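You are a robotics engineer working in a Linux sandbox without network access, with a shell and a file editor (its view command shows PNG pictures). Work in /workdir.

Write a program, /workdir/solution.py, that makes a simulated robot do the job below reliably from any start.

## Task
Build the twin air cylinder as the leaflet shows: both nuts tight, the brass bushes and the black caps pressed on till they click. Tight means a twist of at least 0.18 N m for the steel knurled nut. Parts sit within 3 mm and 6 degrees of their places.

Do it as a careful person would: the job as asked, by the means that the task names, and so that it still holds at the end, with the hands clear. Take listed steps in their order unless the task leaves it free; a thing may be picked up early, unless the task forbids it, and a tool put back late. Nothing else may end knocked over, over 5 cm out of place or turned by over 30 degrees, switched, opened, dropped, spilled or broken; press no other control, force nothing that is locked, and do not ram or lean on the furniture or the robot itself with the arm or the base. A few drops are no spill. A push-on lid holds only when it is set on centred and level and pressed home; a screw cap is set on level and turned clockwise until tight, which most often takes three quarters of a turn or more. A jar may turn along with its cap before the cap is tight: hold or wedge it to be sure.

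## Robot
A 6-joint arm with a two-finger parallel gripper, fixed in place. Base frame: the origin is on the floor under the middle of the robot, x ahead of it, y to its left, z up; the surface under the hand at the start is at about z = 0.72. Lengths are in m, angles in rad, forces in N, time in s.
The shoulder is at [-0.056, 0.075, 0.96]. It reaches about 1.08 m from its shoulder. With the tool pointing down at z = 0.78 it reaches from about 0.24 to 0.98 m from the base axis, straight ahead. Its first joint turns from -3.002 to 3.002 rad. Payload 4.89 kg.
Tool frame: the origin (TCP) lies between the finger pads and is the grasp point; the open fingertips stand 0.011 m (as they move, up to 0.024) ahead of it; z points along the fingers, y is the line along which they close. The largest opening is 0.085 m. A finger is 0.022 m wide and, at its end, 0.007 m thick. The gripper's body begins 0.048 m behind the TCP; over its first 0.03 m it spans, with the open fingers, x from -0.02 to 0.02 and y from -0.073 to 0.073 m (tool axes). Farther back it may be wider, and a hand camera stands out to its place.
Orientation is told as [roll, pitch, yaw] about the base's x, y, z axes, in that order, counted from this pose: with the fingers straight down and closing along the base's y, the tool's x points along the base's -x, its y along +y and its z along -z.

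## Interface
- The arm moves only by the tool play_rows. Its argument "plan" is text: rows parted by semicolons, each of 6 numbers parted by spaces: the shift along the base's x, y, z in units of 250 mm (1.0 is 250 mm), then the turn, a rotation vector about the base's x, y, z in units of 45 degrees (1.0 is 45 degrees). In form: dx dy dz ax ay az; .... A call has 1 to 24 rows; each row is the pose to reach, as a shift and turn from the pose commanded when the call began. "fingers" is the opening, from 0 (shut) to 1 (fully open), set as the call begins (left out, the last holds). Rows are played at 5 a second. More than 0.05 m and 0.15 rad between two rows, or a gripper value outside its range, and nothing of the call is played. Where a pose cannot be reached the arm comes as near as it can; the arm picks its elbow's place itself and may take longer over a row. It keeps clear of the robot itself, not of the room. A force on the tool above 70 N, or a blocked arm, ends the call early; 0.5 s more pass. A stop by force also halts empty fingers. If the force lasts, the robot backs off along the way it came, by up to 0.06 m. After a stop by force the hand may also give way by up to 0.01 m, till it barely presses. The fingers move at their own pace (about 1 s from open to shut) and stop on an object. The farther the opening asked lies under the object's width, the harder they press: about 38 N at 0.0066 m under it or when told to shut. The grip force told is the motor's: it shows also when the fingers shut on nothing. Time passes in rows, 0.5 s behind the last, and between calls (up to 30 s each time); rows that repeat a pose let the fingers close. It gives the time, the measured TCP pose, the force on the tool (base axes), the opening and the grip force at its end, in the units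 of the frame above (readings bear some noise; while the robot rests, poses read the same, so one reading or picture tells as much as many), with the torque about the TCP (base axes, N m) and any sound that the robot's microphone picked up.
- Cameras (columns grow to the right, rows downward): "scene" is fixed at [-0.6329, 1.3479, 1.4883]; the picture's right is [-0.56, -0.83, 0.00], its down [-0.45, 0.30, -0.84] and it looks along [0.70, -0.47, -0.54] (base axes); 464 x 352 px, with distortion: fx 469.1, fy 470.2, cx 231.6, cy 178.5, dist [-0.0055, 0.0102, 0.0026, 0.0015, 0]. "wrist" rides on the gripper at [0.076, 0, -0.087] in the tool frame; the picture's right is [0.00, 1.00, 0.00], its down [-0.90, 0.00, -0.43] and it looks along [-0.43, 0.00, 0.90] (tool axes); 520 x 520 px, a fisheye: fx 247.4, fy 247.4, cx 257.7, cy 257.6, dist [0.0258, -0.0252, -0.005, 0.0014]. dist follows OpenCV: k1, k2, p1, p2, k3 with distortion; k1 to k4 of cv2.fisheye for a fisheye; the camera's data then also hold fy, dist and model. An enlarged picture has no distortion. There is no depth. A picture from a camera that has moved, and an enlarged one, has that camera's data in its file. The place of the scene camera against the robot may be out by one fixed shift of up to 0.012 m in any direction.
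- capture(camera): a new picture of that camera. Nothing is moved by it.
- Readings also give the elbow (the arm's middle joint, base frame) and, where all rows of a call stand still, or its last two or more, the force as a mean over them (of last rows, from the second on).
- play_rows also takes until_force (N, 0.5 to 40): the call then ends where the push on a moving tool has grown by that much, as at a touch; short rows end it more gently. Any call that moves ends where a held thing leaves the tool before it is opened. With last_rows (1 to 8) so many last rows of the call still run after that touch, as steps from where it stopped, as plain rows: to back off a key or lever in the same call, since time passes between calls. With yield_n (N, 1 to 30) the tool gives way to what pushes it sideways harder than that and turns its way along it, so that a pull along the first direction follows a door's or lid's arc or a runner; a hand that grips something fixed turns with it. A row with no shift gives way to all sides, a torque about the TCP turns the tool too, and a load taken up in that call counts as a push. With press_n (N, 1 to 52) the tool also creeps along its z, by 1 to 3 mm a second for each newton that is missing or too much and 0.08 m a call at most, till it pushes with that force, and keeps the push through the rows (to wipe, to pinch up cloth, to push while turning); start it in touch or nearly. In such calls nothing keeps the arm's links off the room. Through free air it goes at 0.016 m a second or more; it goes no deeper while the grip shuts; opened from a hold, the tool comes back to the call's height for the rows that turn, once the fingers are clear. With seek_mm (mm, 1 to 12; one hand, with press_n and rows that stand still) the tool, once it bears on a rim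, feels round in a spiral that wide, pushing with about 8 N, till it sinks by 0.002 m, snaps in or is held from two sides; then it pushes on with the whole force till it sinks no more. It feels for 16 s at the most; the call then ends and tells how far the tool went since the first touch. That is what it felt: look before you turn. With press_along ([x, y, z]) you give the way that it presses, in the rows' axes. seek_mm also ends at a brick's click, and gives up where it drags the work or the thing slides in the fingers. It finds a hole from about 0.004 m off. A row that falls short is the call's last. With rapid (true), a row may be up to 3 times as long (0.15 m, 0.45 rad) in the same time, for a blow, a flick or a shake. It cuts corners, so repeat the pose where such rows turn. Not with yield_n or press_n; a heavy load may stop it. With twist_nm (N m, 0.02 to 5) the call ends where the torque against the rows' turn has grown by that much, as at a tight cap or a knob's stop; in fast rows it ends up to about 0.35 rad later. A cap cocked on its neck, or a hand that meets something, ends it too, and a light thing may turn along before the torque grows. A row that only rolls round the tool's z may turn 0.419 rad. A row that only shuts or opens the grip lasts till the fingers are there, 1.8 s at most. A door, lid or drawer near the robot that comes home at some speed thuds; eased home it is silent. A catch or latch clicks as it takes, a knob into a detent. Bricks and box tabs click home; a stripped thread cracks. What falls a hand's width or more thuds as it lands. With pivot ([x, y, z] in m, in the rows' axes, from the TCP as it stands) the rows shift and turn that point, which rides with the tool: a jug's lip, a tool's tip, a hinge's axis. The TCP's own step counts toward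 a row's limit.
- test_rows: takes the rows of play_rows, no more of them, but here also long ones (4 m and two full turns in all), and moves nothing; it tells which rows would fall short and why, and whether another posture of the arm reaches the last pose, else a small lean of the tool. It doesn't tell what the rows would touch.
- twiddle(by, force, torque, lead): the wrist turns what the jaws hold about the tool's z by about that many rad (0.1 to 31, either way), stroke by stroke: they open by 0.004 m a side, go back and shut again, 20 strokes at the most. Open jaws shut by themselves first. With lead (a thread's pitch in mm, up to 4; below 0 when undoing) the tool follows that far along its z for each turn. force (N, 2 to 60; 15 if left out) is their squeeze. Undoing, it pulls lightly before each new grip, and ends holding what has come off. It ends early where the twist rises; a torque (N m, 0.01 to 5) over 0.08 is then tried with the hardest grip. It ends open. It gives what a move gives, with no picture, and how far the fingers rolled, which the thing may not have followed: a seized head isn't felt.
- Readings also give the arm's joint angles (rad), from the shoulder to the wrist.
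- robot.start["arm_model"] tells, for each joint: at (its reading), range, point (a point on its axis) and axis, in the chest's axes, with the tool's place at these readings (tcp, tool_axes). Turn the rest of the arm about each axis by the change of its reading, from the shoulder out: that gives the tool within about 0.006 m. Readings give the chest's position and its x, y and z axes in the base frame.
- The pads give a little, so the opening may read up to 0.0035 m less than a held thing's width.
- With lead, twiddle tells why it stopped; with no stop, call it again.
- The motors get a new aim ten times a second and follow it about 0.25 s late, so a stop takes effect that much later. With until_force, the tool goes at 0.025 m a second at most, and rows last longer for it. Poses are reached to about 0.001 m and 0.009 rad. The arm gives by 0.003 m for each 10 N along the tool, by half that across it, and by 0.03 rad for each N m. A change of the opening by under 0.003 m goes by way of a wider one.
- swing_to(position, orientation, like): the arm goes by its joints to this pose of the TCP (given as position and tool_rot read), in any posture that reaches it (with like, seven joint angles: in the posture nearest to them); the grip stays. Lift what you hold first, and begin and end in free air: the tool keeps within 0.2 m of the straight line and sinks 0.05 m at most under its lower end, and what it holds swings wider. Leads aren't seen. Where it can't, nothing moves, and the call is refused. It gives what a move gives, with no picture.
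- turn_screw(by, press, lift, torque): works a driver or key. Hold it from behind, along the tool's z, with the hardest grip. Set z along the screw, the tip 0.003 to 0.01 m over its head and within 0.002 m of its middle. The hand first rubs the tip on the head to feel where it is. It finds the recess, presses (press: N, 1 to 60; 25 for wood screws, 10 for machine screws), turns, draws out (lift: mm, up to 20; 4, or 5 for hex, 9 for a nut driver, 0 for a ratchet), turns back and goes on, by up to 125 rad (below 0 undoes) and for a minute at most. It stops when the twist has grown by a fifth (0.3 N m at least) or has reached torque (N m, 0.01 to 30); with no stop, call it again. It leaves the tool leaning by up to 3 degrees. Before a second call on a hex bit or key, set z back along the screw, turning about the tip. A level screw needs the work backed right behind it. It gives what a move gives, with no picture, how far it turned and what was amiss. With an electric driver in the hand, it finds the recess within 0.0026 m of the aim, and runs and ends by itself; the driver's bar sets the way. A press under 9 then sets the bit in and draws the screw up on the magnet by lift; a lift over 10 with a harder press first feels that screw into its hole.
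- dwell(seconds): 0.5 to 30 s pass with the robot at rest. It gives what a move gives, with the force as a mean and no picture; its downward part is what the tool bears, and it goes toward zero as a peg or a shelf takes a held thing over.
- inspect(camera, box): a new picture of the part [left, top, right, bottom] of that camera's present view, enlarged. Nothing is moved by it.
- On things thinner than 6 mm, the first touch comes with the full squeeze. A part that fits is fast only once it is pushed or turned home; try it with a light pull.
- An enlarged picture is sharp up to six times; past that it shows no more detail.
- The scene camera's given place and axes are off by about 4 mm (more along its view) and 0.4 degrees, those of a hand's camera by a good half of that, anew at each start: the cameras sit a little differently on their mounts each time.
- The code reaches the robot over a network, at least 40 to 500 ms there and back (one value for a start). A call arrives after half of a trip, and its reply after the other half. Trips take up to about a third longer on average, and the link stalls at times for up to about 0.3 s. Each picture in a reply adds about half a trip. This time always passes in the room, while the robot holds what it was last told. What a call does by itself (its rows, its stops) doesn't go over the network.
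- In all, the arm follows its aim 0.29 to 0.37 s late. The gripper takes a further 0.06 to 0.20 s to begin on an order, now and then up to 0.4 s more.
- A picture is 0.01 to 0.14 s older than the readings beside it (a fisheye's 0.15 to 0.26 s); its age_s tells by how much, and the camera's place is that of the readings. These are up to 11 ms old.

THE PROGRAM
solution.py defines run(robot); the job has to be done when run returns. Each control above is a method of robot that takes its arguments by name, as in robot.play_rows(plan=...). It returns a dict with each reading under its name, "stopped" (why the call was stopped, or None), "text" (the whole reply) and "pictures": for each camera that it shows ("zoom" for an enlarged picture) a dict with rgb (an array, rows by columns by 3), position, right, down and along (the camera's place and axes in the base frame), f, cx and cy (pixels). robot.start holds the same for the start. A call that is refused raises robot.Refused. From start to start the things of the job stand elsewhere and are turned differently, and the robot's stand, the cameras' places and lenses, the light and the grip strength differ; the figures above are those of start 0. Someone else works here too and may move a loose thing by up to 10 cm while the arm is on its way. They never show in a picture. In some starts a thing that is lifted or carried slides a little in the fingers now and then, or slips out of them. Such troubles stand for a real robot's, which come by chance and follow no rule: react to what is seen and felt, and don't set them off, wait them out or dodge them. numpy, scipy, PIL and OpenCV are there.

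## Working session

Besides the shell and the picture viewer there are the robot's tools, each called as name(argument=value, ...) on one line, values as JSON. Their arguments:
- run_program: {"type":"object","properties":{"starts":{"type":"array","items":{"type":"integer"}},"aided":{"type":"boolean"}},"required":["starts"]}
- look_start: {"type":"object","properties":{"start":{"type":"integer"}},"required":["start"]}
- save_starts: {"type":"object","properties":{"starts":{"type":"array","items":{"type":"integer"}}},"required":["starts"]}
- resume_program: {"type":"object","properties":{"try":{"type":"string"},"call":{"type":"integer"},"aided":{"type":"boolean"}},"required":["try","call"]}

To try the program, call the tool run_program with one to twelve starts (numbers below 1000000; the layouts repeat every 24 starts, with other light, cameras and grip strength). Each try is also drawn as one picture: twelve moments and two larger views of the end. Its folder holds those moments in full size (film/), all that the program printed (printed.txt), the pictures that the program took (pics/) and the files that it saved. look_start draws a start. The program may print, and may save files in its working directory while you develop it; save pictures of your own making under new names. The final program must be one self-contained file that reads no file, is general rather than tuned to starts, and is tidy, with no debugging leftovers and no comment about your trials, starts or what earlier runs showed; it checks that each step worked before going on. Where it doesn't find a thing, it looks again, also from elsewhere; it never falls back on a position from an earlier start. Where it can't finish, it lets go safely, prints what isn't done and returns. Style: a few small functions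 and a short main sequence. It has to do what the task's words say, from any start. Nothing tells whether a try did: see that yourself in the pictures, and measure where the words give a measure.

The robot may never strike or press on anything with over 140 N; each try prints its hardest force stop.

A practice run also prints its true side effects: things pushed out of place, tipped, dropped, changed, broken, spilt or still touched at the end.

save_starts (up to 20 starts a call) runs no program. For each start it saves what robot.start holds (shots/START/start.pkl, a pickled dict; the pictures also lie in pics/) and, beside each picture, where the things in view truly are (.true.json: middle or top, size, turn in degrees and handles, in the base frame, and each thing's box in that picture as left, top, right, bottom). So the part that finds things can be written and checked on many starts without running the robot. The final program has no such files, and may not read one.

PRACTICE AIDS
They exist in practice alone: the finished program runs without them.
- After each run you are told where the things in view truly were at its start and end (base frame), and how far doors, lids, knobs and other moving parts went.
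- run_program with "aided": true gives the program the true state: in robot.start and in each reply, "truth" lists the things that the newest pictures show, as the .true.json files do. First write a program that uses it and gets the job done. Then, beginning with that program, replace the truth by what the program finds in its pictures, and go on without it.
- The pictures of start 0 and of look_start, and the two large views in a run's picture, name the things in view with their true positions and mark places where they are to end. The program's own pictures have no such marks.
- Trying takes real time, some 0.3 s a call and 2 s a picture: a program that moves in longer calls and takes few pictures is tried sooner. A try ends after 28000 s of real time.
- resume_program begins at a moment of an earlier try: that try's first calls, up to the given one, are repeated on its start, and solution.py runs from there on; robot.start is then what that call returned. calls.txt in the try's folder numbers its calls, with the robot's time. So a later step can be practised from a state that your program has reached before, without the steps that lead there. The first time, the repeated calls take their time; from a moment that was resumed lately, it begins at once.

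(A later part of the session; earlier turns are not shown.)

run_program(starts=[100,101,102,103,104,105,106,107,108,109,110,111])

```text
start 100: the program ran to its end; ended at 1173 s after 614 calls; force stops 0; side effects: none; picture: runs/035_start100/film.png
truly, at the start (base frame, m): cylinder base middle [0.746, 0.488, 0.785], turned -122.0 degrees; blue cylinder head middle [0.604, 0.23, 0.73], turned -47.0 degrees; red yoke middle [0.901, 0.183, 0.726], turned 27.0 degrees; cylinder barrel middle [0.516, 0.46, 0.765], turned 86.0 degrees; piston rod middle [0.541, 0.661, 0.803], turned -45.0 degrees; white stop sleeve middle [0.436, 0.777, 0.735], turned -158.0 degrees; cylinder barrel middle [0.301, 0.615, 0.765], turned -159.0 degrees; piston rod middle [0.59, 0.612, 0.803], turned -45.0 degrees; white stop sleeve middle [0.665, 0.629, 0.735], turned 82.0 degrees; steel knurled nut middle [0.909, 0.437, 0.73], turned 165.0 degrees; brass guide bush middle [0.917, 0.096, 0.732], turned -95.0 degrees; black buffer cap middle [0.863, 0.279, 0.729], turned -38.0 degrees; steel knurled nut middle [0.694, 0.066, 0.73], turned 146.0 degrees; brass guide bush middle [0.781, 0.382, 0.732], turned -86.0 degrees; black buffer cap middle [0.917, 0.346, 0.729], turned -100.0 degrees
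truly, at the end (base frame, m): cylinder base middle [0.707, 0.482, 0.785], turned -123.0 degrees; blue cylinder head middle [0.715, 0.477, 0.831], turned 57.0 degrees; red yoke middle [0.715, 0.477, 0.876], turned 57.0 degrees; cylinder barrel middle [0.729, 0.499, 0.781], turned 97.0 degrees; cylinder barrel middle [0.7, 0.455, 0.781], turned -135.0 degrees; steel knurled nut middle [0.673, 0.413, 0.851], turned -150.0 degrees; brass guide bush middle [0.729, 0.499, 0.841], turned -53.0 degrees; black buffer cap middle [0.7, 0.455, 0.892], turned -26.0 degrees; steel knurled nut middle [0.755, 0.541, 0.851], turned -101.0 degrees; brass guide bush middle [0.701, 0.455, 0.841], turned -59.0 degrees; black buffer cap middle [0.729, 0.499, 0.892], turned -87.0 degrees; leaflet middle [0.95, 0.595, 0.853], turned -43.0 degrees
Trying again: stopped in row 9: the held thing left the tool; the commanded pose is now the measured one
Trying again: stopped in row 8: the held thing left the tool; the commanded pose is now the measured one
Trying again: the head lies the other way up
The cylinder is built.

start 101: the program ran to its end; ended at 870 s after 545 calls; force stops 0; side effects: none; picture: runs/035_start101/film.png
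truly, at the start (base frame, m): cylinder base middle [0.691, 0.289, 0.785], turned -39.0 degrees; blue cylinder head middle [1.039, 0.345, 0.73], turned -112.0 degrees; red yoke middle [0.923, 0.209, 0.726], turned -41.0 degrees; cylinder barrel middle [0.434, 0.659, 0.765], turned -110.0 degrees; piston rod middle [0.647, 0.697, 0.803], turned -45.0 degrees; white stop sleeve middle [0.604, 0.528, 0.735], turned -163.0 degrees; cylinder barrel middle [0.783, 0.36, 0.765], turned 39.0 degrees; piston rod middle [0.697, 0.647, 0.803], turned -45.0 degrees; white stop sleeve middle [0.833, 0.593, 0.735], turned 12.0 degrees; steel knurled nut middle [0.722, 0.474, 0.73], turned 162.0 degrees; brass guide bush middle [0.777, 0.549, 0.732], turned 159.0 degrees; black buffer cap middle [0.899, 0.008, 0.729], turned -95.0 degrees; steel knurled nut middle [0.786, 0.161, 0.73], turned -71.0 degrees; brass guide bush middle [0.831, 0.295, 0.732], turned -170.0 degrees; black buffer cap middle [0.82, 0.121, 0.729], turned -69.0 degrees
truly, at the end (base frame, m): cylinder base middle [0.691, 0.29, 0.785], turned -39.0 degrees; blue cylinder head middle [0.698, 0.297, 0.831], turned -39.0 degrees; red yoke middle [0.697, 0.297, 0.876], turned -39.0 degrees; cylinder barrel middle [0.677, 0.313, 0.781], turned -120.0 degrees; cylinder barrel middle [0.717, 0.28, 0.781], turned 59.0 degrees; steel knurled nut middle [0.638, 0.345, 0.851], turned -8.0 degrees; brass guide bush middle [0.677, 0.313, 0.841], turned 150.0 degrees; black buffer cap middle [0.677, 0.313, 0.892], turned -75.0 degrees; steel knurled nut middle [0.756, 0.248, 0.851], turned 38.0 degrees; brass guide bush middle [0.718, 0.28, 0.841], turned -150.0 degrees; black buffer cap middle [0.717, 0.28, 0.892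], turned -49.0 degrees
The cylinder is built.

start 102: the program ran to its end; ended at 870 s after 499 calls; force stops 0; side effects: none; picture: runs/035_start102/film.png
truly, at the start (base frame, m): cylinder base middle [0.628, 0.036, 0.785], turned 139.0 degrees; blue cylinder head middle [0.92, 0.009, 0.73], turned -33.0 degrees; red yoke middle [0.879, 0.218, 0.726], turned 12.0 degrees; cylinder barrel middle [0.385, 0.509, 0.765], turned 103.0 degrees; piston rod middle [0.576, 0.414, 0.803], turned -45.0 degrees; white stop sleeve middle [0.439, 0.449, 0.735], turned -130.0 degrees; cylinder barrel middle [0.743, 0.101, 0.765], turned -117.0 degrees; piston rod middle [0.626, 0.364, 0.803], turned -45.0 degrees; white stop sleeve middle [0.491, 0.096, 0.735], turned 88.0 degrees; steel knurled nut middle [0.81, 0.12, 0.73], turned 129.0 degrees; brass guide bush middle [0.646, 0.24, 0.732], turned 149.0 degrees; black buffer cap middle [0.798, 0.173, 0.729], turned -155.0 degrees; steel knurled nut middle [0.854, 0.333, 0.73], turned 117.0 degrees; brass guide bush middle [0.55, 0.161, 0.732], turned 20.0 degrees; black buffer cap middle [0.902, 0.139, 0.729], turned 94.0 degrees
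truly, at the end (base frame, m): cylinder base middle [0.631, 0.038, 0.785], turned 137.0 degrees; blue cylinder head middle [0.624, 0.031, 0.831], turned -44.0 degrees; red yoke middle [0.624, 0.031, 0.876], turned -44.0 degrees; cylinder barrel middle [0.643, 0.013, 0.781], turned 60.0 degrees; cylinder barrel middle [0.605, 0.049, 0.781], turned -86.0 degrees; steel knurled nut middle [0.569, 0.084, 0.851], turned -118.0 degrees; brass guide bush middle [0.643, 0.013, 0.841], turned 120.0 degrees; black buffer cap middle [0.606, 0.049, 0.892], turned -169.0 degrees; steel knurled nut middle [0.68, -0.021, 0.851], turned -154.0 degrees; brass guide bush middle [0.606, 0.049, 0.841], turned 6.0 degrees; black buffer cap middle [0.643, 0.013, 0.892], turned 80.0 degrees
The cylinder is built.

start 103: the program ran to its end; ended at 1023 s after 509 calls; force stops 0; side effects: none; picture: runs/035_start103/film.png
truly, at the start (base frame, m): cylinder base middle [0.648, 0.418, 0.785], turned -46.0 degrees; blue cylinder head middle [0.764, 0.226, 0.73], turned -41.0 degrees; red yoke middle [1.049, 0.254, 0.726], turned 169.0 degrees; cylinder barrel middle [0.485, 0.518, 0.765], turned -70.0 degrees; piston rod middle [0.576, 0.626, 0.803], turned -45.0 degrees; white stop sleeve middle [0.755, 0.551, 0.735], turned 117.0 degrees; cylinder barrel middle [0.468, 0.335, 0.765], turned -131.0 degrees; piston rod middle [0.626, 0.577, 0.803], turned -45.0 degrees; white stop sleeve middle [0.519, 0.601, 0.735], turned 99.0 degrees; steel knurled nut middle [0.569, 0.299, 0.73], turned 6.0 degrees; brass guide bush middle [0.776, 0.492, 0.732], turned -134.0 degrees; black buffer cap middle [0.806, 0.299, 0.729], turned 165.0 degrees; steel knurled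 nut middle [0.928, 0.11, 0.73], turned 35.0 degrees; brass guide bush middle [0.785, 0.392, 0.732], turned 145.0 degrees; black buffer cap middle [0.877, 0.192, 0.729], turned -123.0 degrees
truly, at the end (base frame, m): cylinder base middle [0.648, 0.418, 0.785], turned -46.0 degrees; blue cylinder head middle [0.655, 0.424, 0.831], turned -47.0 degrees; red yoke middle [0.655, 0.424, 0.876], turned -46.0 degrees; cylinder barrel middle [0.672, 0.405, 0.781], turned -71.0 degrees; cylinder barrel middle [0.636, 0.443, 0.781], turned -117.0 degrees; steel knurled nut middle [0.602, 0.479, 0.851], turned 88.0 degrees; brass guide bush middle [0.672, 0.405, 0.841], turned -136.0 degrees; black buffer cap middle [0.636, 0.443, 0.892], turned 178.0 degrees; steel knurled nut middle [0.707, 0.369, 0.851], turned 136.0 degrees; brass guide bush middle [0.637, 0.443, 0.841], turned -171.0 degrees; black buffer cap middle [0.673, 0.405, 0.892], turned -95.0 degrees; leaflet middle [0.913, 0.675, 0.853], turned -47.0 degrees
Trying again: the head is not where it should be
The cylinder is built.

start 104: the program ran to its end; ended at 950 s after 488 calls; force stops 0; side effects: none; picture: runs/035_start104/film.png
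truly, at the start (base frame, m): cylinder base middle [0.503, 0.551, 0.785], turned -34.0 degrees; blue cylinder head middle [0.566, 0.257, 0.73], turned -47.0 degrees; red yoke middle [0.868, 0.047, 0.726], turned 22.0 degrees; cylinder barrel middle [0.632, 0.695, 0.765], turned -162.0 degrees; piston rod middle [0.505, 0.697, 0.803], turned -45.0 degrees; white stop sleeve middle [0.347, 0.546, 0.735], turned -146.0 degrees; cylinder barrel middle [0.297, 0.472, 0.765], turned -18.0 degrees; piston rod middle [0.555, 0.647, 0.803], turned -45.0 degrees; white stop sleeve middle [0.529, 0.387, 0.735], turned -5.0 degrees; steel knurled nut middle [0.634, 0.58, 0.73], turned 57.0 degrees; brass guide bush middle [0.977, 0.294, 0.732], turned -110.0 degrees; black buffer cap middle [0.663, 0.407, 0.729], turned 39.0 degrees; steel knurled nut middle [0.651, 0.485, 0.73], turned 155.0 degrees; brass guide bush middle [0.865, 0.32, 0.732], turned 26.0 degrees; black buffer cap middle [0.724, 0.285, 0.729], turned -22.0 degrees
truly, at the end (base frame, m): cylinder base middle [0.503, 0.551, 0.785], turned -34.0 degrees; blue cylinder head middle [0.508, 0.559, 0.831], turned -34.0 degrees; red yoke middle [0.508, 0.559, 0.876], turned 146.0 degrees; cylinder barrel middle [0.53, 0.544, 0.781], turned -152.0 degrees; cylinder barrel middle [0.487, 0.573, 0.781], turned -22.0 degrees; steel knurled nut middle [0.571, 0.516, 0.851], turned -52.0 degrees; brass guide bush middle [0.53, 0.544, 0.841], turned 6.0 degrees; black buffer cap middle [0.487, 0.574, 0.892], turned 49.0 degrees; steel knurled nut middle [0.445, 0.601, 0.851], turned 79.0 degrees; brass guide bush middle [0.487, 0.574, 0.841], turned 51.0 degrees; black buffer cap middle [0.53, 0.544, 0.892],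 turned 4.0 degrees; leaflet middle [0.858, 0.708, 0.853], turned -53.0 degrees
Trying again: the nut is not where it should be
The cylinder is built.

start 105: the program ran to its end; ended at 942 s after 545 calls; force stops 0; side effects: none; picture: runs/035_start105/film.png
truly, at the start (base frame, m): cylinder base middle [0.529, 0.504, 0.785], turned 137.0 degrees; blue cylinder head middle [0.802, 0.547, 0.73], turned -158.0 degrees; red yoke middle [0.54, 0.284, 0.726], turned -2.0 degrees; cylinder barrel middle [0.159, 0.585, 0.765], turned 154.0 degrees; piston rod middle [0.293, 0.838, 0.803], turned -45.0 degrees; white stop sleeve middle [0.468, 0.659, 0.735], turned -68.0 degrees; cylinder barrel middle [0.407, 0.679, 0.765], turned 149.0 degrees; piston rod middle [0.343, 0.789, 0.803], turned -45.0 degrees; white stop sleeve middle [0.499, 0.715, 0.735], turned -114.0 degrees; steel knurled nut middle [0.662, 0.582, 0.73], turned -20.0 degrees; brass guide bush middle [0.441, 0.622, 0.732], turned 121.0 degrees; black buffer cap middle [0.687, 0.359, 0.729], turned 144.0 degrees; steel knurled nut middle [0.577, 0.616, 0.73], turned 107.0 degrees; brass guide bush middle [0.385, 0.481, 0.732], turned -153.0 degrees; black buffer cap middle [0.403, 0.42, 0.729], turned -173.0 degrees
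truly, at the end (base frame, m): cylinder base middle [0.529, 0.504, 0.785], turned 137.0 degrees; blue cylinder head middle [0.523, 0.498, 0.831], turned 137.0 degrees; red yoke middle [0.523, 0.498, 0.876], turned -43.0 degrees; cylinder barrel middle [0.542, 0.48, 0.781], turned 141.0 degrees; cylinder barrel middle [0.504, 0.516, 0.781], turned 136.0 degrees; steel knurled nut middle [0.467, 0.55, 0.851], turned -123.0 degrees; brass guide bush middle [0.504, 0.515, 0.841], turned 107.0 degrees; black buffer cap middle [0.504, 0.516, 0.892], turned 161.0 degrees; steel knurled nut middle [0.578, 0.446, 0.851], turned 104.0 degrees; brass guide bush middle [0.542, 0.48, 0.841], turned -165.0 degrees; black buffer cap middle [0.542, 0.48, 0.892], turned -172.0 degrees; leaflet middle [0.646, 0.856, 0.853], turned -32.0 degrees
Trying again: stopped in row 8: the held thing left the tool; the commanded pose is now the measured one
The cylinder is built.

start 106: the program ran to its end; ended at 1600 s after 857 calls; force stops 0; side effects: none; picture: runs/035_start106/film.png
truly, at the start (base frame, m): cylinder base middle [0.636, 0.125, 0.785], turned -29.0 degrees; blue cylinder head middle [0.939, 0.355, 0.73], turned -38.0 degrees; red yoke middle [0.968, 0.164, 0.726], turned -48.0 degrees; cylinder barrel middle [0.724, 0.397, 0.765], turned 33.0 degrees; piston rod middle [0.576, 0.626, 0.803], turned -45.0 degrees; white stop sleeve middle [0.609, 0.742, 0.735], turned 108.0 degrees; cylinder barrel middle [0.743, 0.452, 0.765], turned 137.0 degrees; piston rod middle [0.626, 0.577, 0.803], turned -45.0 degrees; white stop sleeve middle [0.586, 0.406, 0.735], turned 174.0 degrees; steel knurled nut middle [0.865, 0.466, 0.73], turned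 59.0 degrees; brass guide bush middle [0.635, 0.326, 0.732], turned -126.0 degrees; black buffer cap middle [0.784, 0.002, 0.729], turned 79.0 degrees; steel knurled nut middle [0.846, 0.015, 0.73], turned 55.0 degrees; brass guide bush middle [0.758, 0.148, 0.732], turned -161.0 degrees; black buffer cap middle [0.735, 0.229, 0.729], turned -9.0 degrees
truly, at the end (base frame, m): cylinder base middle [0.636, 0.125, 0.785], turned -29.0 degrees; blue cylinder head middle [0.641, 0.133, 0.831], turned -29.0 degrees; red yoke middle [0.64, 0.133, 0.876], turned -29.0 degrees; cylinder barrel middle [0.663, 0.121, 0.781], turned 33.0 degrees; cylinder barrel middle [0.618, 0.146, 0.781], turned 167.0 degrees; steel knurled nut middle [0.574, 0.17, 0.851], turned 3.0 degrees; brass guide bush middle [0.663, 0.121, 0.841], turned -76.0 degrees; black buffer cap middle [0.663, 0.12, 0.892], turned 95.0 degrees; steel knurled nut middle [0.707, 0.096, 0.851], turned 143.0 degrees; brass guide bush middle [0.618, 0.146, 0.841], turned -130.0 degrees; black buffer cap middle [0.618, 0.146, 0.892], turned -23.0 degrees
Trying again: stopped in row 6: the held thing left the tool; the commanded pose is now the measured one
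Trying again: the piston rod is not where it should be
Trying again: the piston rod is not in the fingers
Trying again: stopped in row 5: the held thing left the tool; the commanded pose is now the measured one
Trying again: the piston rod is not where it should be
Trying again: the piston rod is not where it should be
Trying again: the piston rod is not where it should be
Trying again: the piston rod is not where it should be
Trying again: stopped in row 10: the held thing left the tool; the commanded pose is now the measured one
Trying again: stopped in row 3: the held thing left the tool; the commanded pose is now the measured one
Trying again: stopped in row 12: the held thing left the tool; the commanded pose is now the measured one
The cylinder is built.

start 107: the program ran to its end; ended at 960 s after 492 calls; force stops 0; side effects: none; picture: runs/035_start107/film.png
truly, at the start (base frame, m): cylinder base middle [0.718, 0.228, 0.785], turned -59.0 degrees; blue cylinder head middle [0.848, 0.42, 0.73], turned -142.0 degrees; red yoke middle [0.851, 0.274, 0.726], turned -123.0 degrees; cylinder barrel middle [0.44, 0.724, 0.765], turned 85.0 degrees; piston rod middle [0.506, 0.767, 0.803], turned -45.0 degrees; white stop sleeve middle [0.694, 0.627, 0.735], turned -153.0 degrees; cylinder barrel middle [0.648, 0.482, 0.765], turned -6.0 degrees; piston rod middle [0.555, 0.718, 0.803], turned -45.0 degrees; white stop sleeve middle [0.541, 0.656, 0.735], turned 27.0 degrees; steel knurled nut middle [0.999, 0.354, 0.73], turned -168.0 degrees; brass guide bush middle [0.586, 0.53, 0.732], turned 16.0 degrees; black buffer cap middle [0.894, 0.363, 0.729], turned -103.0 degrees; steel knurled nut middle [0.527, 0.584, 0.73],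 turned 141.0 degrees; brass guide bush middle [0.866, 0.147, 0.732], turned 20.0 degrees; black buffer cap middle [0.703, 0.522, 0.729], turned 170.0 degrees
truly, at the end (base frame, m): cylinder base middle [0.718, 0.228, 0.785], turned -59.0 degrees; blue cylinder head middle [0.725, 0.233, 0.831], turned -60.0 degrees; red yoke middle [0.726, 0.233, 0.876], turned -59.0 degrees; cylinder barrel middle [0.739, 0.211, 0.781], turned 41.0 degrees; cylinder barrel middle [0.712, 0.256, 0.781], turned -20.0 degrees; steel knurled nut middle [0.687, 0.298, 0.851], turned -161.0 degrees; brass guide bush middle [0.739, 0.211, 0.841], turned -14.0 degrees; black buffer cap middle [0.712, 0.256, 0.892], turned -102.0 degrees; steel knurled nut middle [0.764, 0.168, 0.852], turned 170.0 degrees; brass guide bush middle [0.712, 0.256, 0.841], turned 34.0 degrees; black buffer cap middle [0.739, 0.211, 0.892], turned 155.0 degrees
The cylinder is built.

start 108: the program ran to its end; ended at 899 s after 514 calls; force stops 0; side effects: none; picture: runs/035_start108/film.png
truly, at the start (base frame, m): cylinder base middle [0.869, -0.355, 0.785], turned -94.0 degrees; blue cylinder head middle [0.613, -0.104, 0.73], turned -113.0 degrees; red yoke middle [0.716, -0.259, 0.726], turned 53.0 degrees; cylinder barrel middle [0.577, -0.58, 0.765], turned -138.0 degrees; piston rod middle [0.65, -0.535, 0.803], turned 90.0 degrees; white stop sleeve middle [0.765, -0.562, 0.735], turned -87.0 degrees; cylinder barrel middle [0.668, -0.415, 0.765], turned -10.0 degrees; piston rod middle [0.65, -0.465, 0.803], turned 90.0 degrees; white stop sleeve middle [0.748, -0.349, 0.735], turned 86.0 degrees; steel knurled nut middle [1.005, -0.157, 0.73], turned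 -95.0 degrees; brass guide bush middle [0.892, 0.037, 0.732], turned -24.0 degrees; black buffer cap middle [0.972, 0.044, 0.729], turned -43.0 degrees; steel knurled nut middle [0.605, 0.082, 0.73], turned 100.0 degrees; brass guide bush middle [0.883, -0.141, 0.732], turned -113.0 degrees; black buffer cap middle [0.724, -0.15, 0.729], turned -126.0 degrees; leaflet middle [0.37, -0.254, 0.853], turned 93.0 degrees
truly, at the end (base frame, m): cylinder base middle [0.852, -0.302, 0.785], turned -94.0 degrees; blue cylinder head middle [0.861, -0.303, 0.831], turned -94.0 degrees; red yoke middle [0.861, -0.303, 0.876], turned 86.0 degrees; cylinder barrel middle [0.859, -0.328, 0.781], turned -52.0 degrees; cylinder barrel middle [0.863, -0.276, 0.781], turned 1.0 degrees; steel knurled nut middle [0.856, -0.378, 0.851], turned -179.0 degrees; brass guide bush middle [0.862, -0.277, 0.841], turned -43.0 degrees; black buffer cap middle [0.863, -0.277, 0.892], turned -62.0 degrees; steel knurled nut middle [0.866, -0.226, 0.851], turned 171.0 degrees; black buffer cap middle [0.859, -0.329, 0.892], turned -130.0 degrees
The cylinder is built.

start 109: the program ran to its end; ended at 1403 s after 661 calls; force stops 0; side effects: none; picture: runs/035_start109/film.png
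truly, at the start (base frame, m): cylinder base middle [0.557, 0.489, 0.785], turned 147.0 degrees; blue cylinder head middle [0.704, 0.639, 0.73], turned 179.0 degrees; red yoke middle [0.488, 0.296, 0.726], turned -77.0 degrees; cylinder barrel middle [0.37, 0.858, 0.765], turned 78.0 degrees; piston rod middle [0.47, 0.732, 0.803], turned -45.0 degrees; white stop sleeve middle [0.444, 0.598, 0.735], turned 108.0 degrees; cylinder barrel middle [0.611, 0.797, 0.765], turned -97.0 degrees; piston rod middle [0.52, 0.682, 0.803], turned -45.0 degrees; white stop sleeve middle [0.387, 0.681, 0.735], turned -34.0 degrees; steel knurled nut middle [0.741, 0.4, 0.73], turned 85.0 degrees; brass guide bush middle [0.619, 0.367, 0.732], turned 131.0 degrees; black buffer cap middle [0.658, 0.262, 0.729], turned 135.0 degrees; steel knurled nut middle [0.679, 0.35, 0.73], turned 6.0 degrees; brass guide bush middle [0.755, 0.486, 0.732], turned -51.0 degrees; black buffer cap middle [0.785, 0.303, 0.729], turned 30.0 degrees
truly, at the end (base frame, m): cylinder base middle [0.557, 0.489, 0.785], turned 147.0 degrees; blue cylinder head middle [0.552, 0.481, 0.831], turned 147.0 degrees; red yoke middle [0.553, 0.481, 0.876], turned -33.0 degrees; cylinder barrel middle [0.531, 0.496, 0.781], turned 66.0 degrees; cylinder barrel middle [0.575, 0.467, 0.781], turned -145.0 degrees; steel knurled nut middle [0.488, 0.523, 0.851], turned -8.0 degrees; brass guide bush middle [0.574, 0.467, 0.841], turned -111.0 degrees; black buffer cap middle [0.531, 0.495, 0.892], turned 162.0 degrees; steel knurled nut middle [0.616, 0.44, 0.851], turned -169.0 degrees; brass guide bush middle [0.531, 0.496, 0.841], turned -39.0 degrees; black buffer cap middle [0.575, 0.467, 0.892],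 turned 57.0 degrees
Trying again: stopped in row 10: the held thing left the tool; the commanded pose is now the measured one
Trying again: the piston rod is not in the fingers
Trying again: the sleeve is not where it should be
Trying again: stopped in row 10: the held thing left the tool; the commanded pose is now the measured one
Trying again: stopped in row 9: the held thing left the tool; the commanded pose is now the measured one
Trying again: the nut lies the other way up
Trying again: stopped in row 7: the held thing left the tool; the commanded pose is now the measured one
The cylinder is built.

start 110: the program ran to its end; ended at 949 s after 549 calls; force stops 0; side effects: none; picture: runs/035_start110/film.png
truly, at the start (base frame, m): cylinder base middle [0.457, 0.51, 0.785], turned 121.0 degrees; blue cylinder head middle [0.973, 0.442, 0.73], turned -100.0 degrees; red yoke middle [1.029, 0.264, 0.726], turned -81.0 degrees; cylinder barrel middle [0.398, 0.791, 0.765], turned 161.0 degrees; piston rod middle [0.541, 0.732, 0.803], turned -45.0 degrees; white stop sleeve middle [0.469, 0.811, 0.735], turned 49.0 degrees; cylinder barrel middle [0.722, 0.629, 0.765], turned -21.0 degrees; piston rod middle [0.59, 0.682, 0.803], turned -45.0 degrees; white stop sleeve middle [0.395, 0.647, 0.735], turned -146.0 degrees; steel knurled nut middle [0.578, 0.56, 0.73], turned 56.0 degrees; brass guide bush middle [0.686, 0.206, 0.732], turned 64.0 degrees; black buffer cap middle [0.697, 0.554, 0.729], turned 111.0 degrees; steel knurled nut middle [0.76, 0.583, 0.73], turned 121.0 degrees; brass guide bush middle [0.744, 0.376, 0.732], turned 0.0 degrees; black buffer cap middle [0.659, 0.498, 0.729], turned 71.0 degrees
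truly, at the end (base frame, m): cylinder base middle [0.457, 0.51, 0.785], turned 120.0 degrees; blue cylinder head middle [0.449, 0.505, 0.831], turned -60.0 degrees; red yoke middle [0.449, 0.506, 0.876], turned -60.0 degrees; cylinder barrel middle [0.462, 0.483, 0.781], turned -7.0 degrees; steel knurled nut middle [0.411, 0.571, 0.851], turned 110.0 degrees; brass guide bush middle [0.462, 0.483, 0.841], turned 93.0 degrees; black buffer cap middle [0.462, 0.483, 0.892], turned 126.0 degrees; steel knurled nut middle [0.487, 0.439, 0.851], turned 91.0 degrees; black buffer cap middle [0.436, 0.528, 0.892], turned 86.0 degrees
Trying again: the head calls for another grasp
Trying again: the nut is not where it should be
Trying again: the yoke calls for another grasp
The cylinder is built.

start 111: the program ran to its end; ended at 908 s after 520 calls; force stops 0; side effects: none; picture: runs/035_start111/film.png
truly, at the start (base frame, m): cylinder base middle [0.46, 0.346, 0.785], turned -132.0 degrees; blue cylinder head middle [0.724, 0.438, 0.73], turned -38.0 degrees; red yoke middle [0.847, 0.265, 0.726], turned 134.0 degrees; cylinder barrel middle [0.475, 0.508, 0.765], turned -165.0 degrees; piston rod middle [0.47, 0.803, 0.803], turned -45.0 degrees; white stop sleeve middle [0.357, 0.658, 0.735], turned -137.0 degrees; cylinder barrel middle [0.332, 0.697, 0.765], turned -137.0 degrees; piston rod middle [0.519, 0.753, 0.803], turned -45.0 degrees; white stop sleeve middle [0.574, 0.658, 0.735], turned -117.0 degrees; steel knurled nut middle [0.598, 0.602, 0.73], turned 80.0 degrees; brass guide bush middle [0.879, 0.415, 0.732], turned 108.0 degrees; black buffer cap middle [0.564, 0.279, 0.729], turned 129.0 degrees; steel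 knurled nut middle [0.72, 0.616, 0.73], turned 45.0 degrees; brass guide bush middle [0.501, 0.64, 0.732], turned -31.0 degrees; black buffer cap middle [0.733, 0.172, 0.729], turned -124.0 degrees
truly, at the end (base frame, m): cylinder base middle [0.46, 0.346, 0.785], turned -132.0 degrees; blue cylinder head middle [0.467, 0.34, 0.831], turned 48.0 degrees; red yoke middle [0.467, 0.34, 0.876], turned 48.0 degrees; cylinder barrel middle [0.485, 0.36, 0.781], turned 168.0 degrees; cylinder barrel middle [0.449, 0.321, 0.781], turned 166.0 degrees; steel knurled nut middle [0.416, 0.284, 0.851], turned 93.0 degrees; brass guide bush middle [0.484, 0.36, 0.841], turned 111.0 degrees; black buffer cap middle [0.45, 0.321, 0.892], turned 132.0 degrees; steel knurled nut middle [0.518, 0.397, 0.851], turned 172.0 degrees; brass guide bush middle [0.45, 0.321, 0.841], turned -72.0 degrees; black buffer cap middle [0.484, 0.359, 0.892], turned -106.0 degrees
The cylinder is built.
```

```bash
cd /workdir && md5sum solution.py && wc -l solution.py && grep -nE "open\(|imwrite|pickle|np\.(load|save)|truth" solution.py; ls runs | tail -13; ls runs/035_start106; cat runs/035_start106/printed.txt | head -80
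```

```text
deda9e8889a6903866e34342e95832c2  solution.py
1690 solution.py
034_start99
035_start100
035_start101
035_start102
035_start103
035_start104
035_start105
035_start106
035_start107
035_start108
035_start109
035_start110
035_start111
calls.txt
film
film.png
pics
printed.txt
solution.py
Trying again: stopped in row 6: the held thing left the tool; the commanded pose is now the measured one
Trying again: the piston rod is not where it should be
Trying again: the piston rod is not in the fingers
Trying again: stopped in row 5: the held thing left the tool; the commanded pose is now the measured one
Trying again: the piston rod is not where it should be
Trying again: the piston rod is not where it should be
Trying again: the piston rod is not where it should be
Trying again: the piston rod is not where it should be
Trying again: stopped in row 10: the held thing left the tool; the commanded pose is now the measured one
Trying again: stopped in row 3: the held thing left the tool; the commanded pose is now the measured one
Trying again: stopped in row 12: the held thing left the tool; the commanded pose is now the measured one
The cylinder is built.
```

View /workdir/runs/035_start106/film.png

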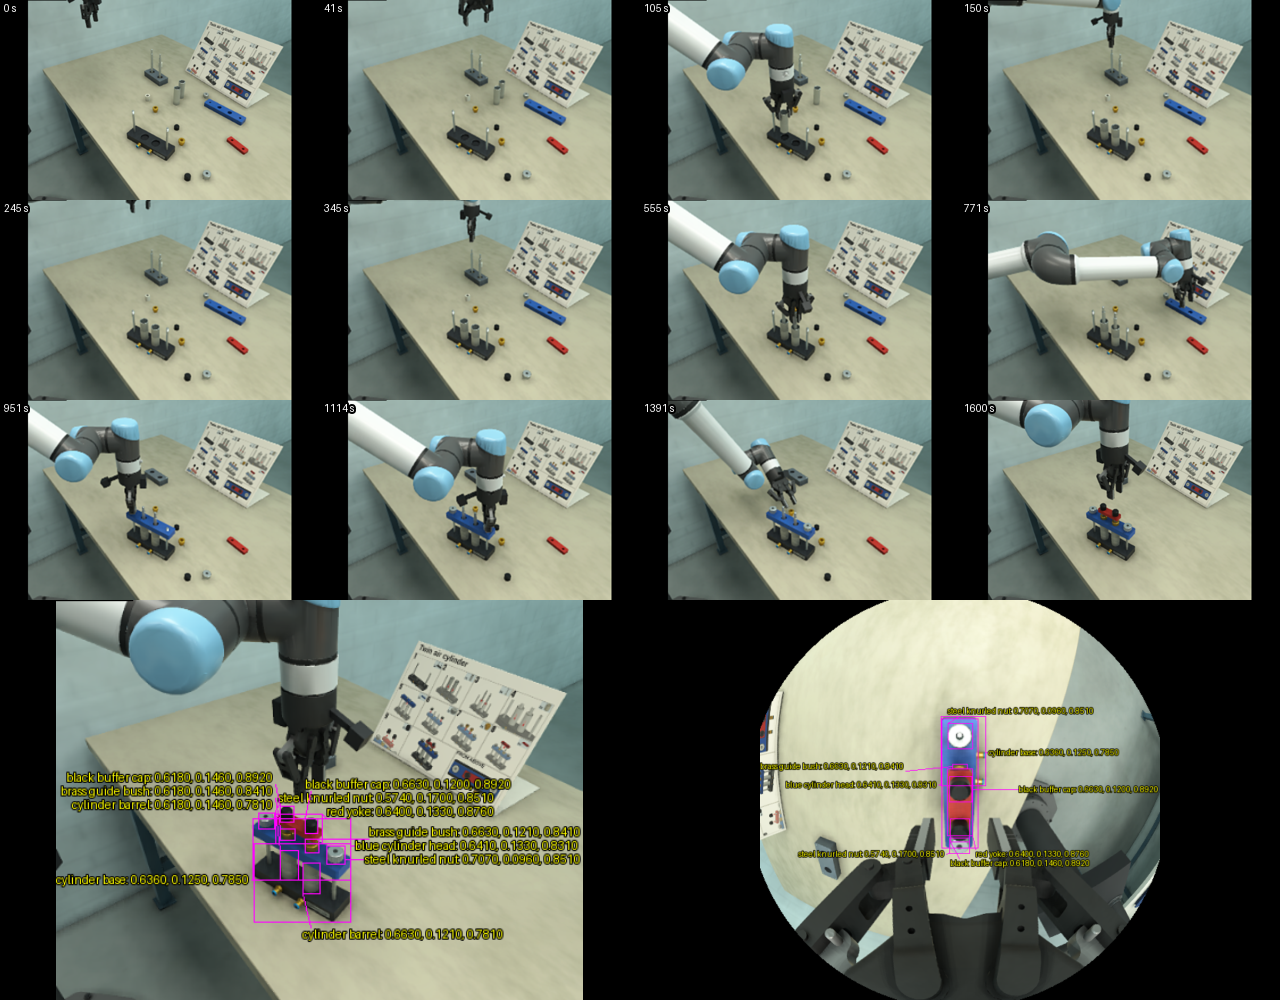

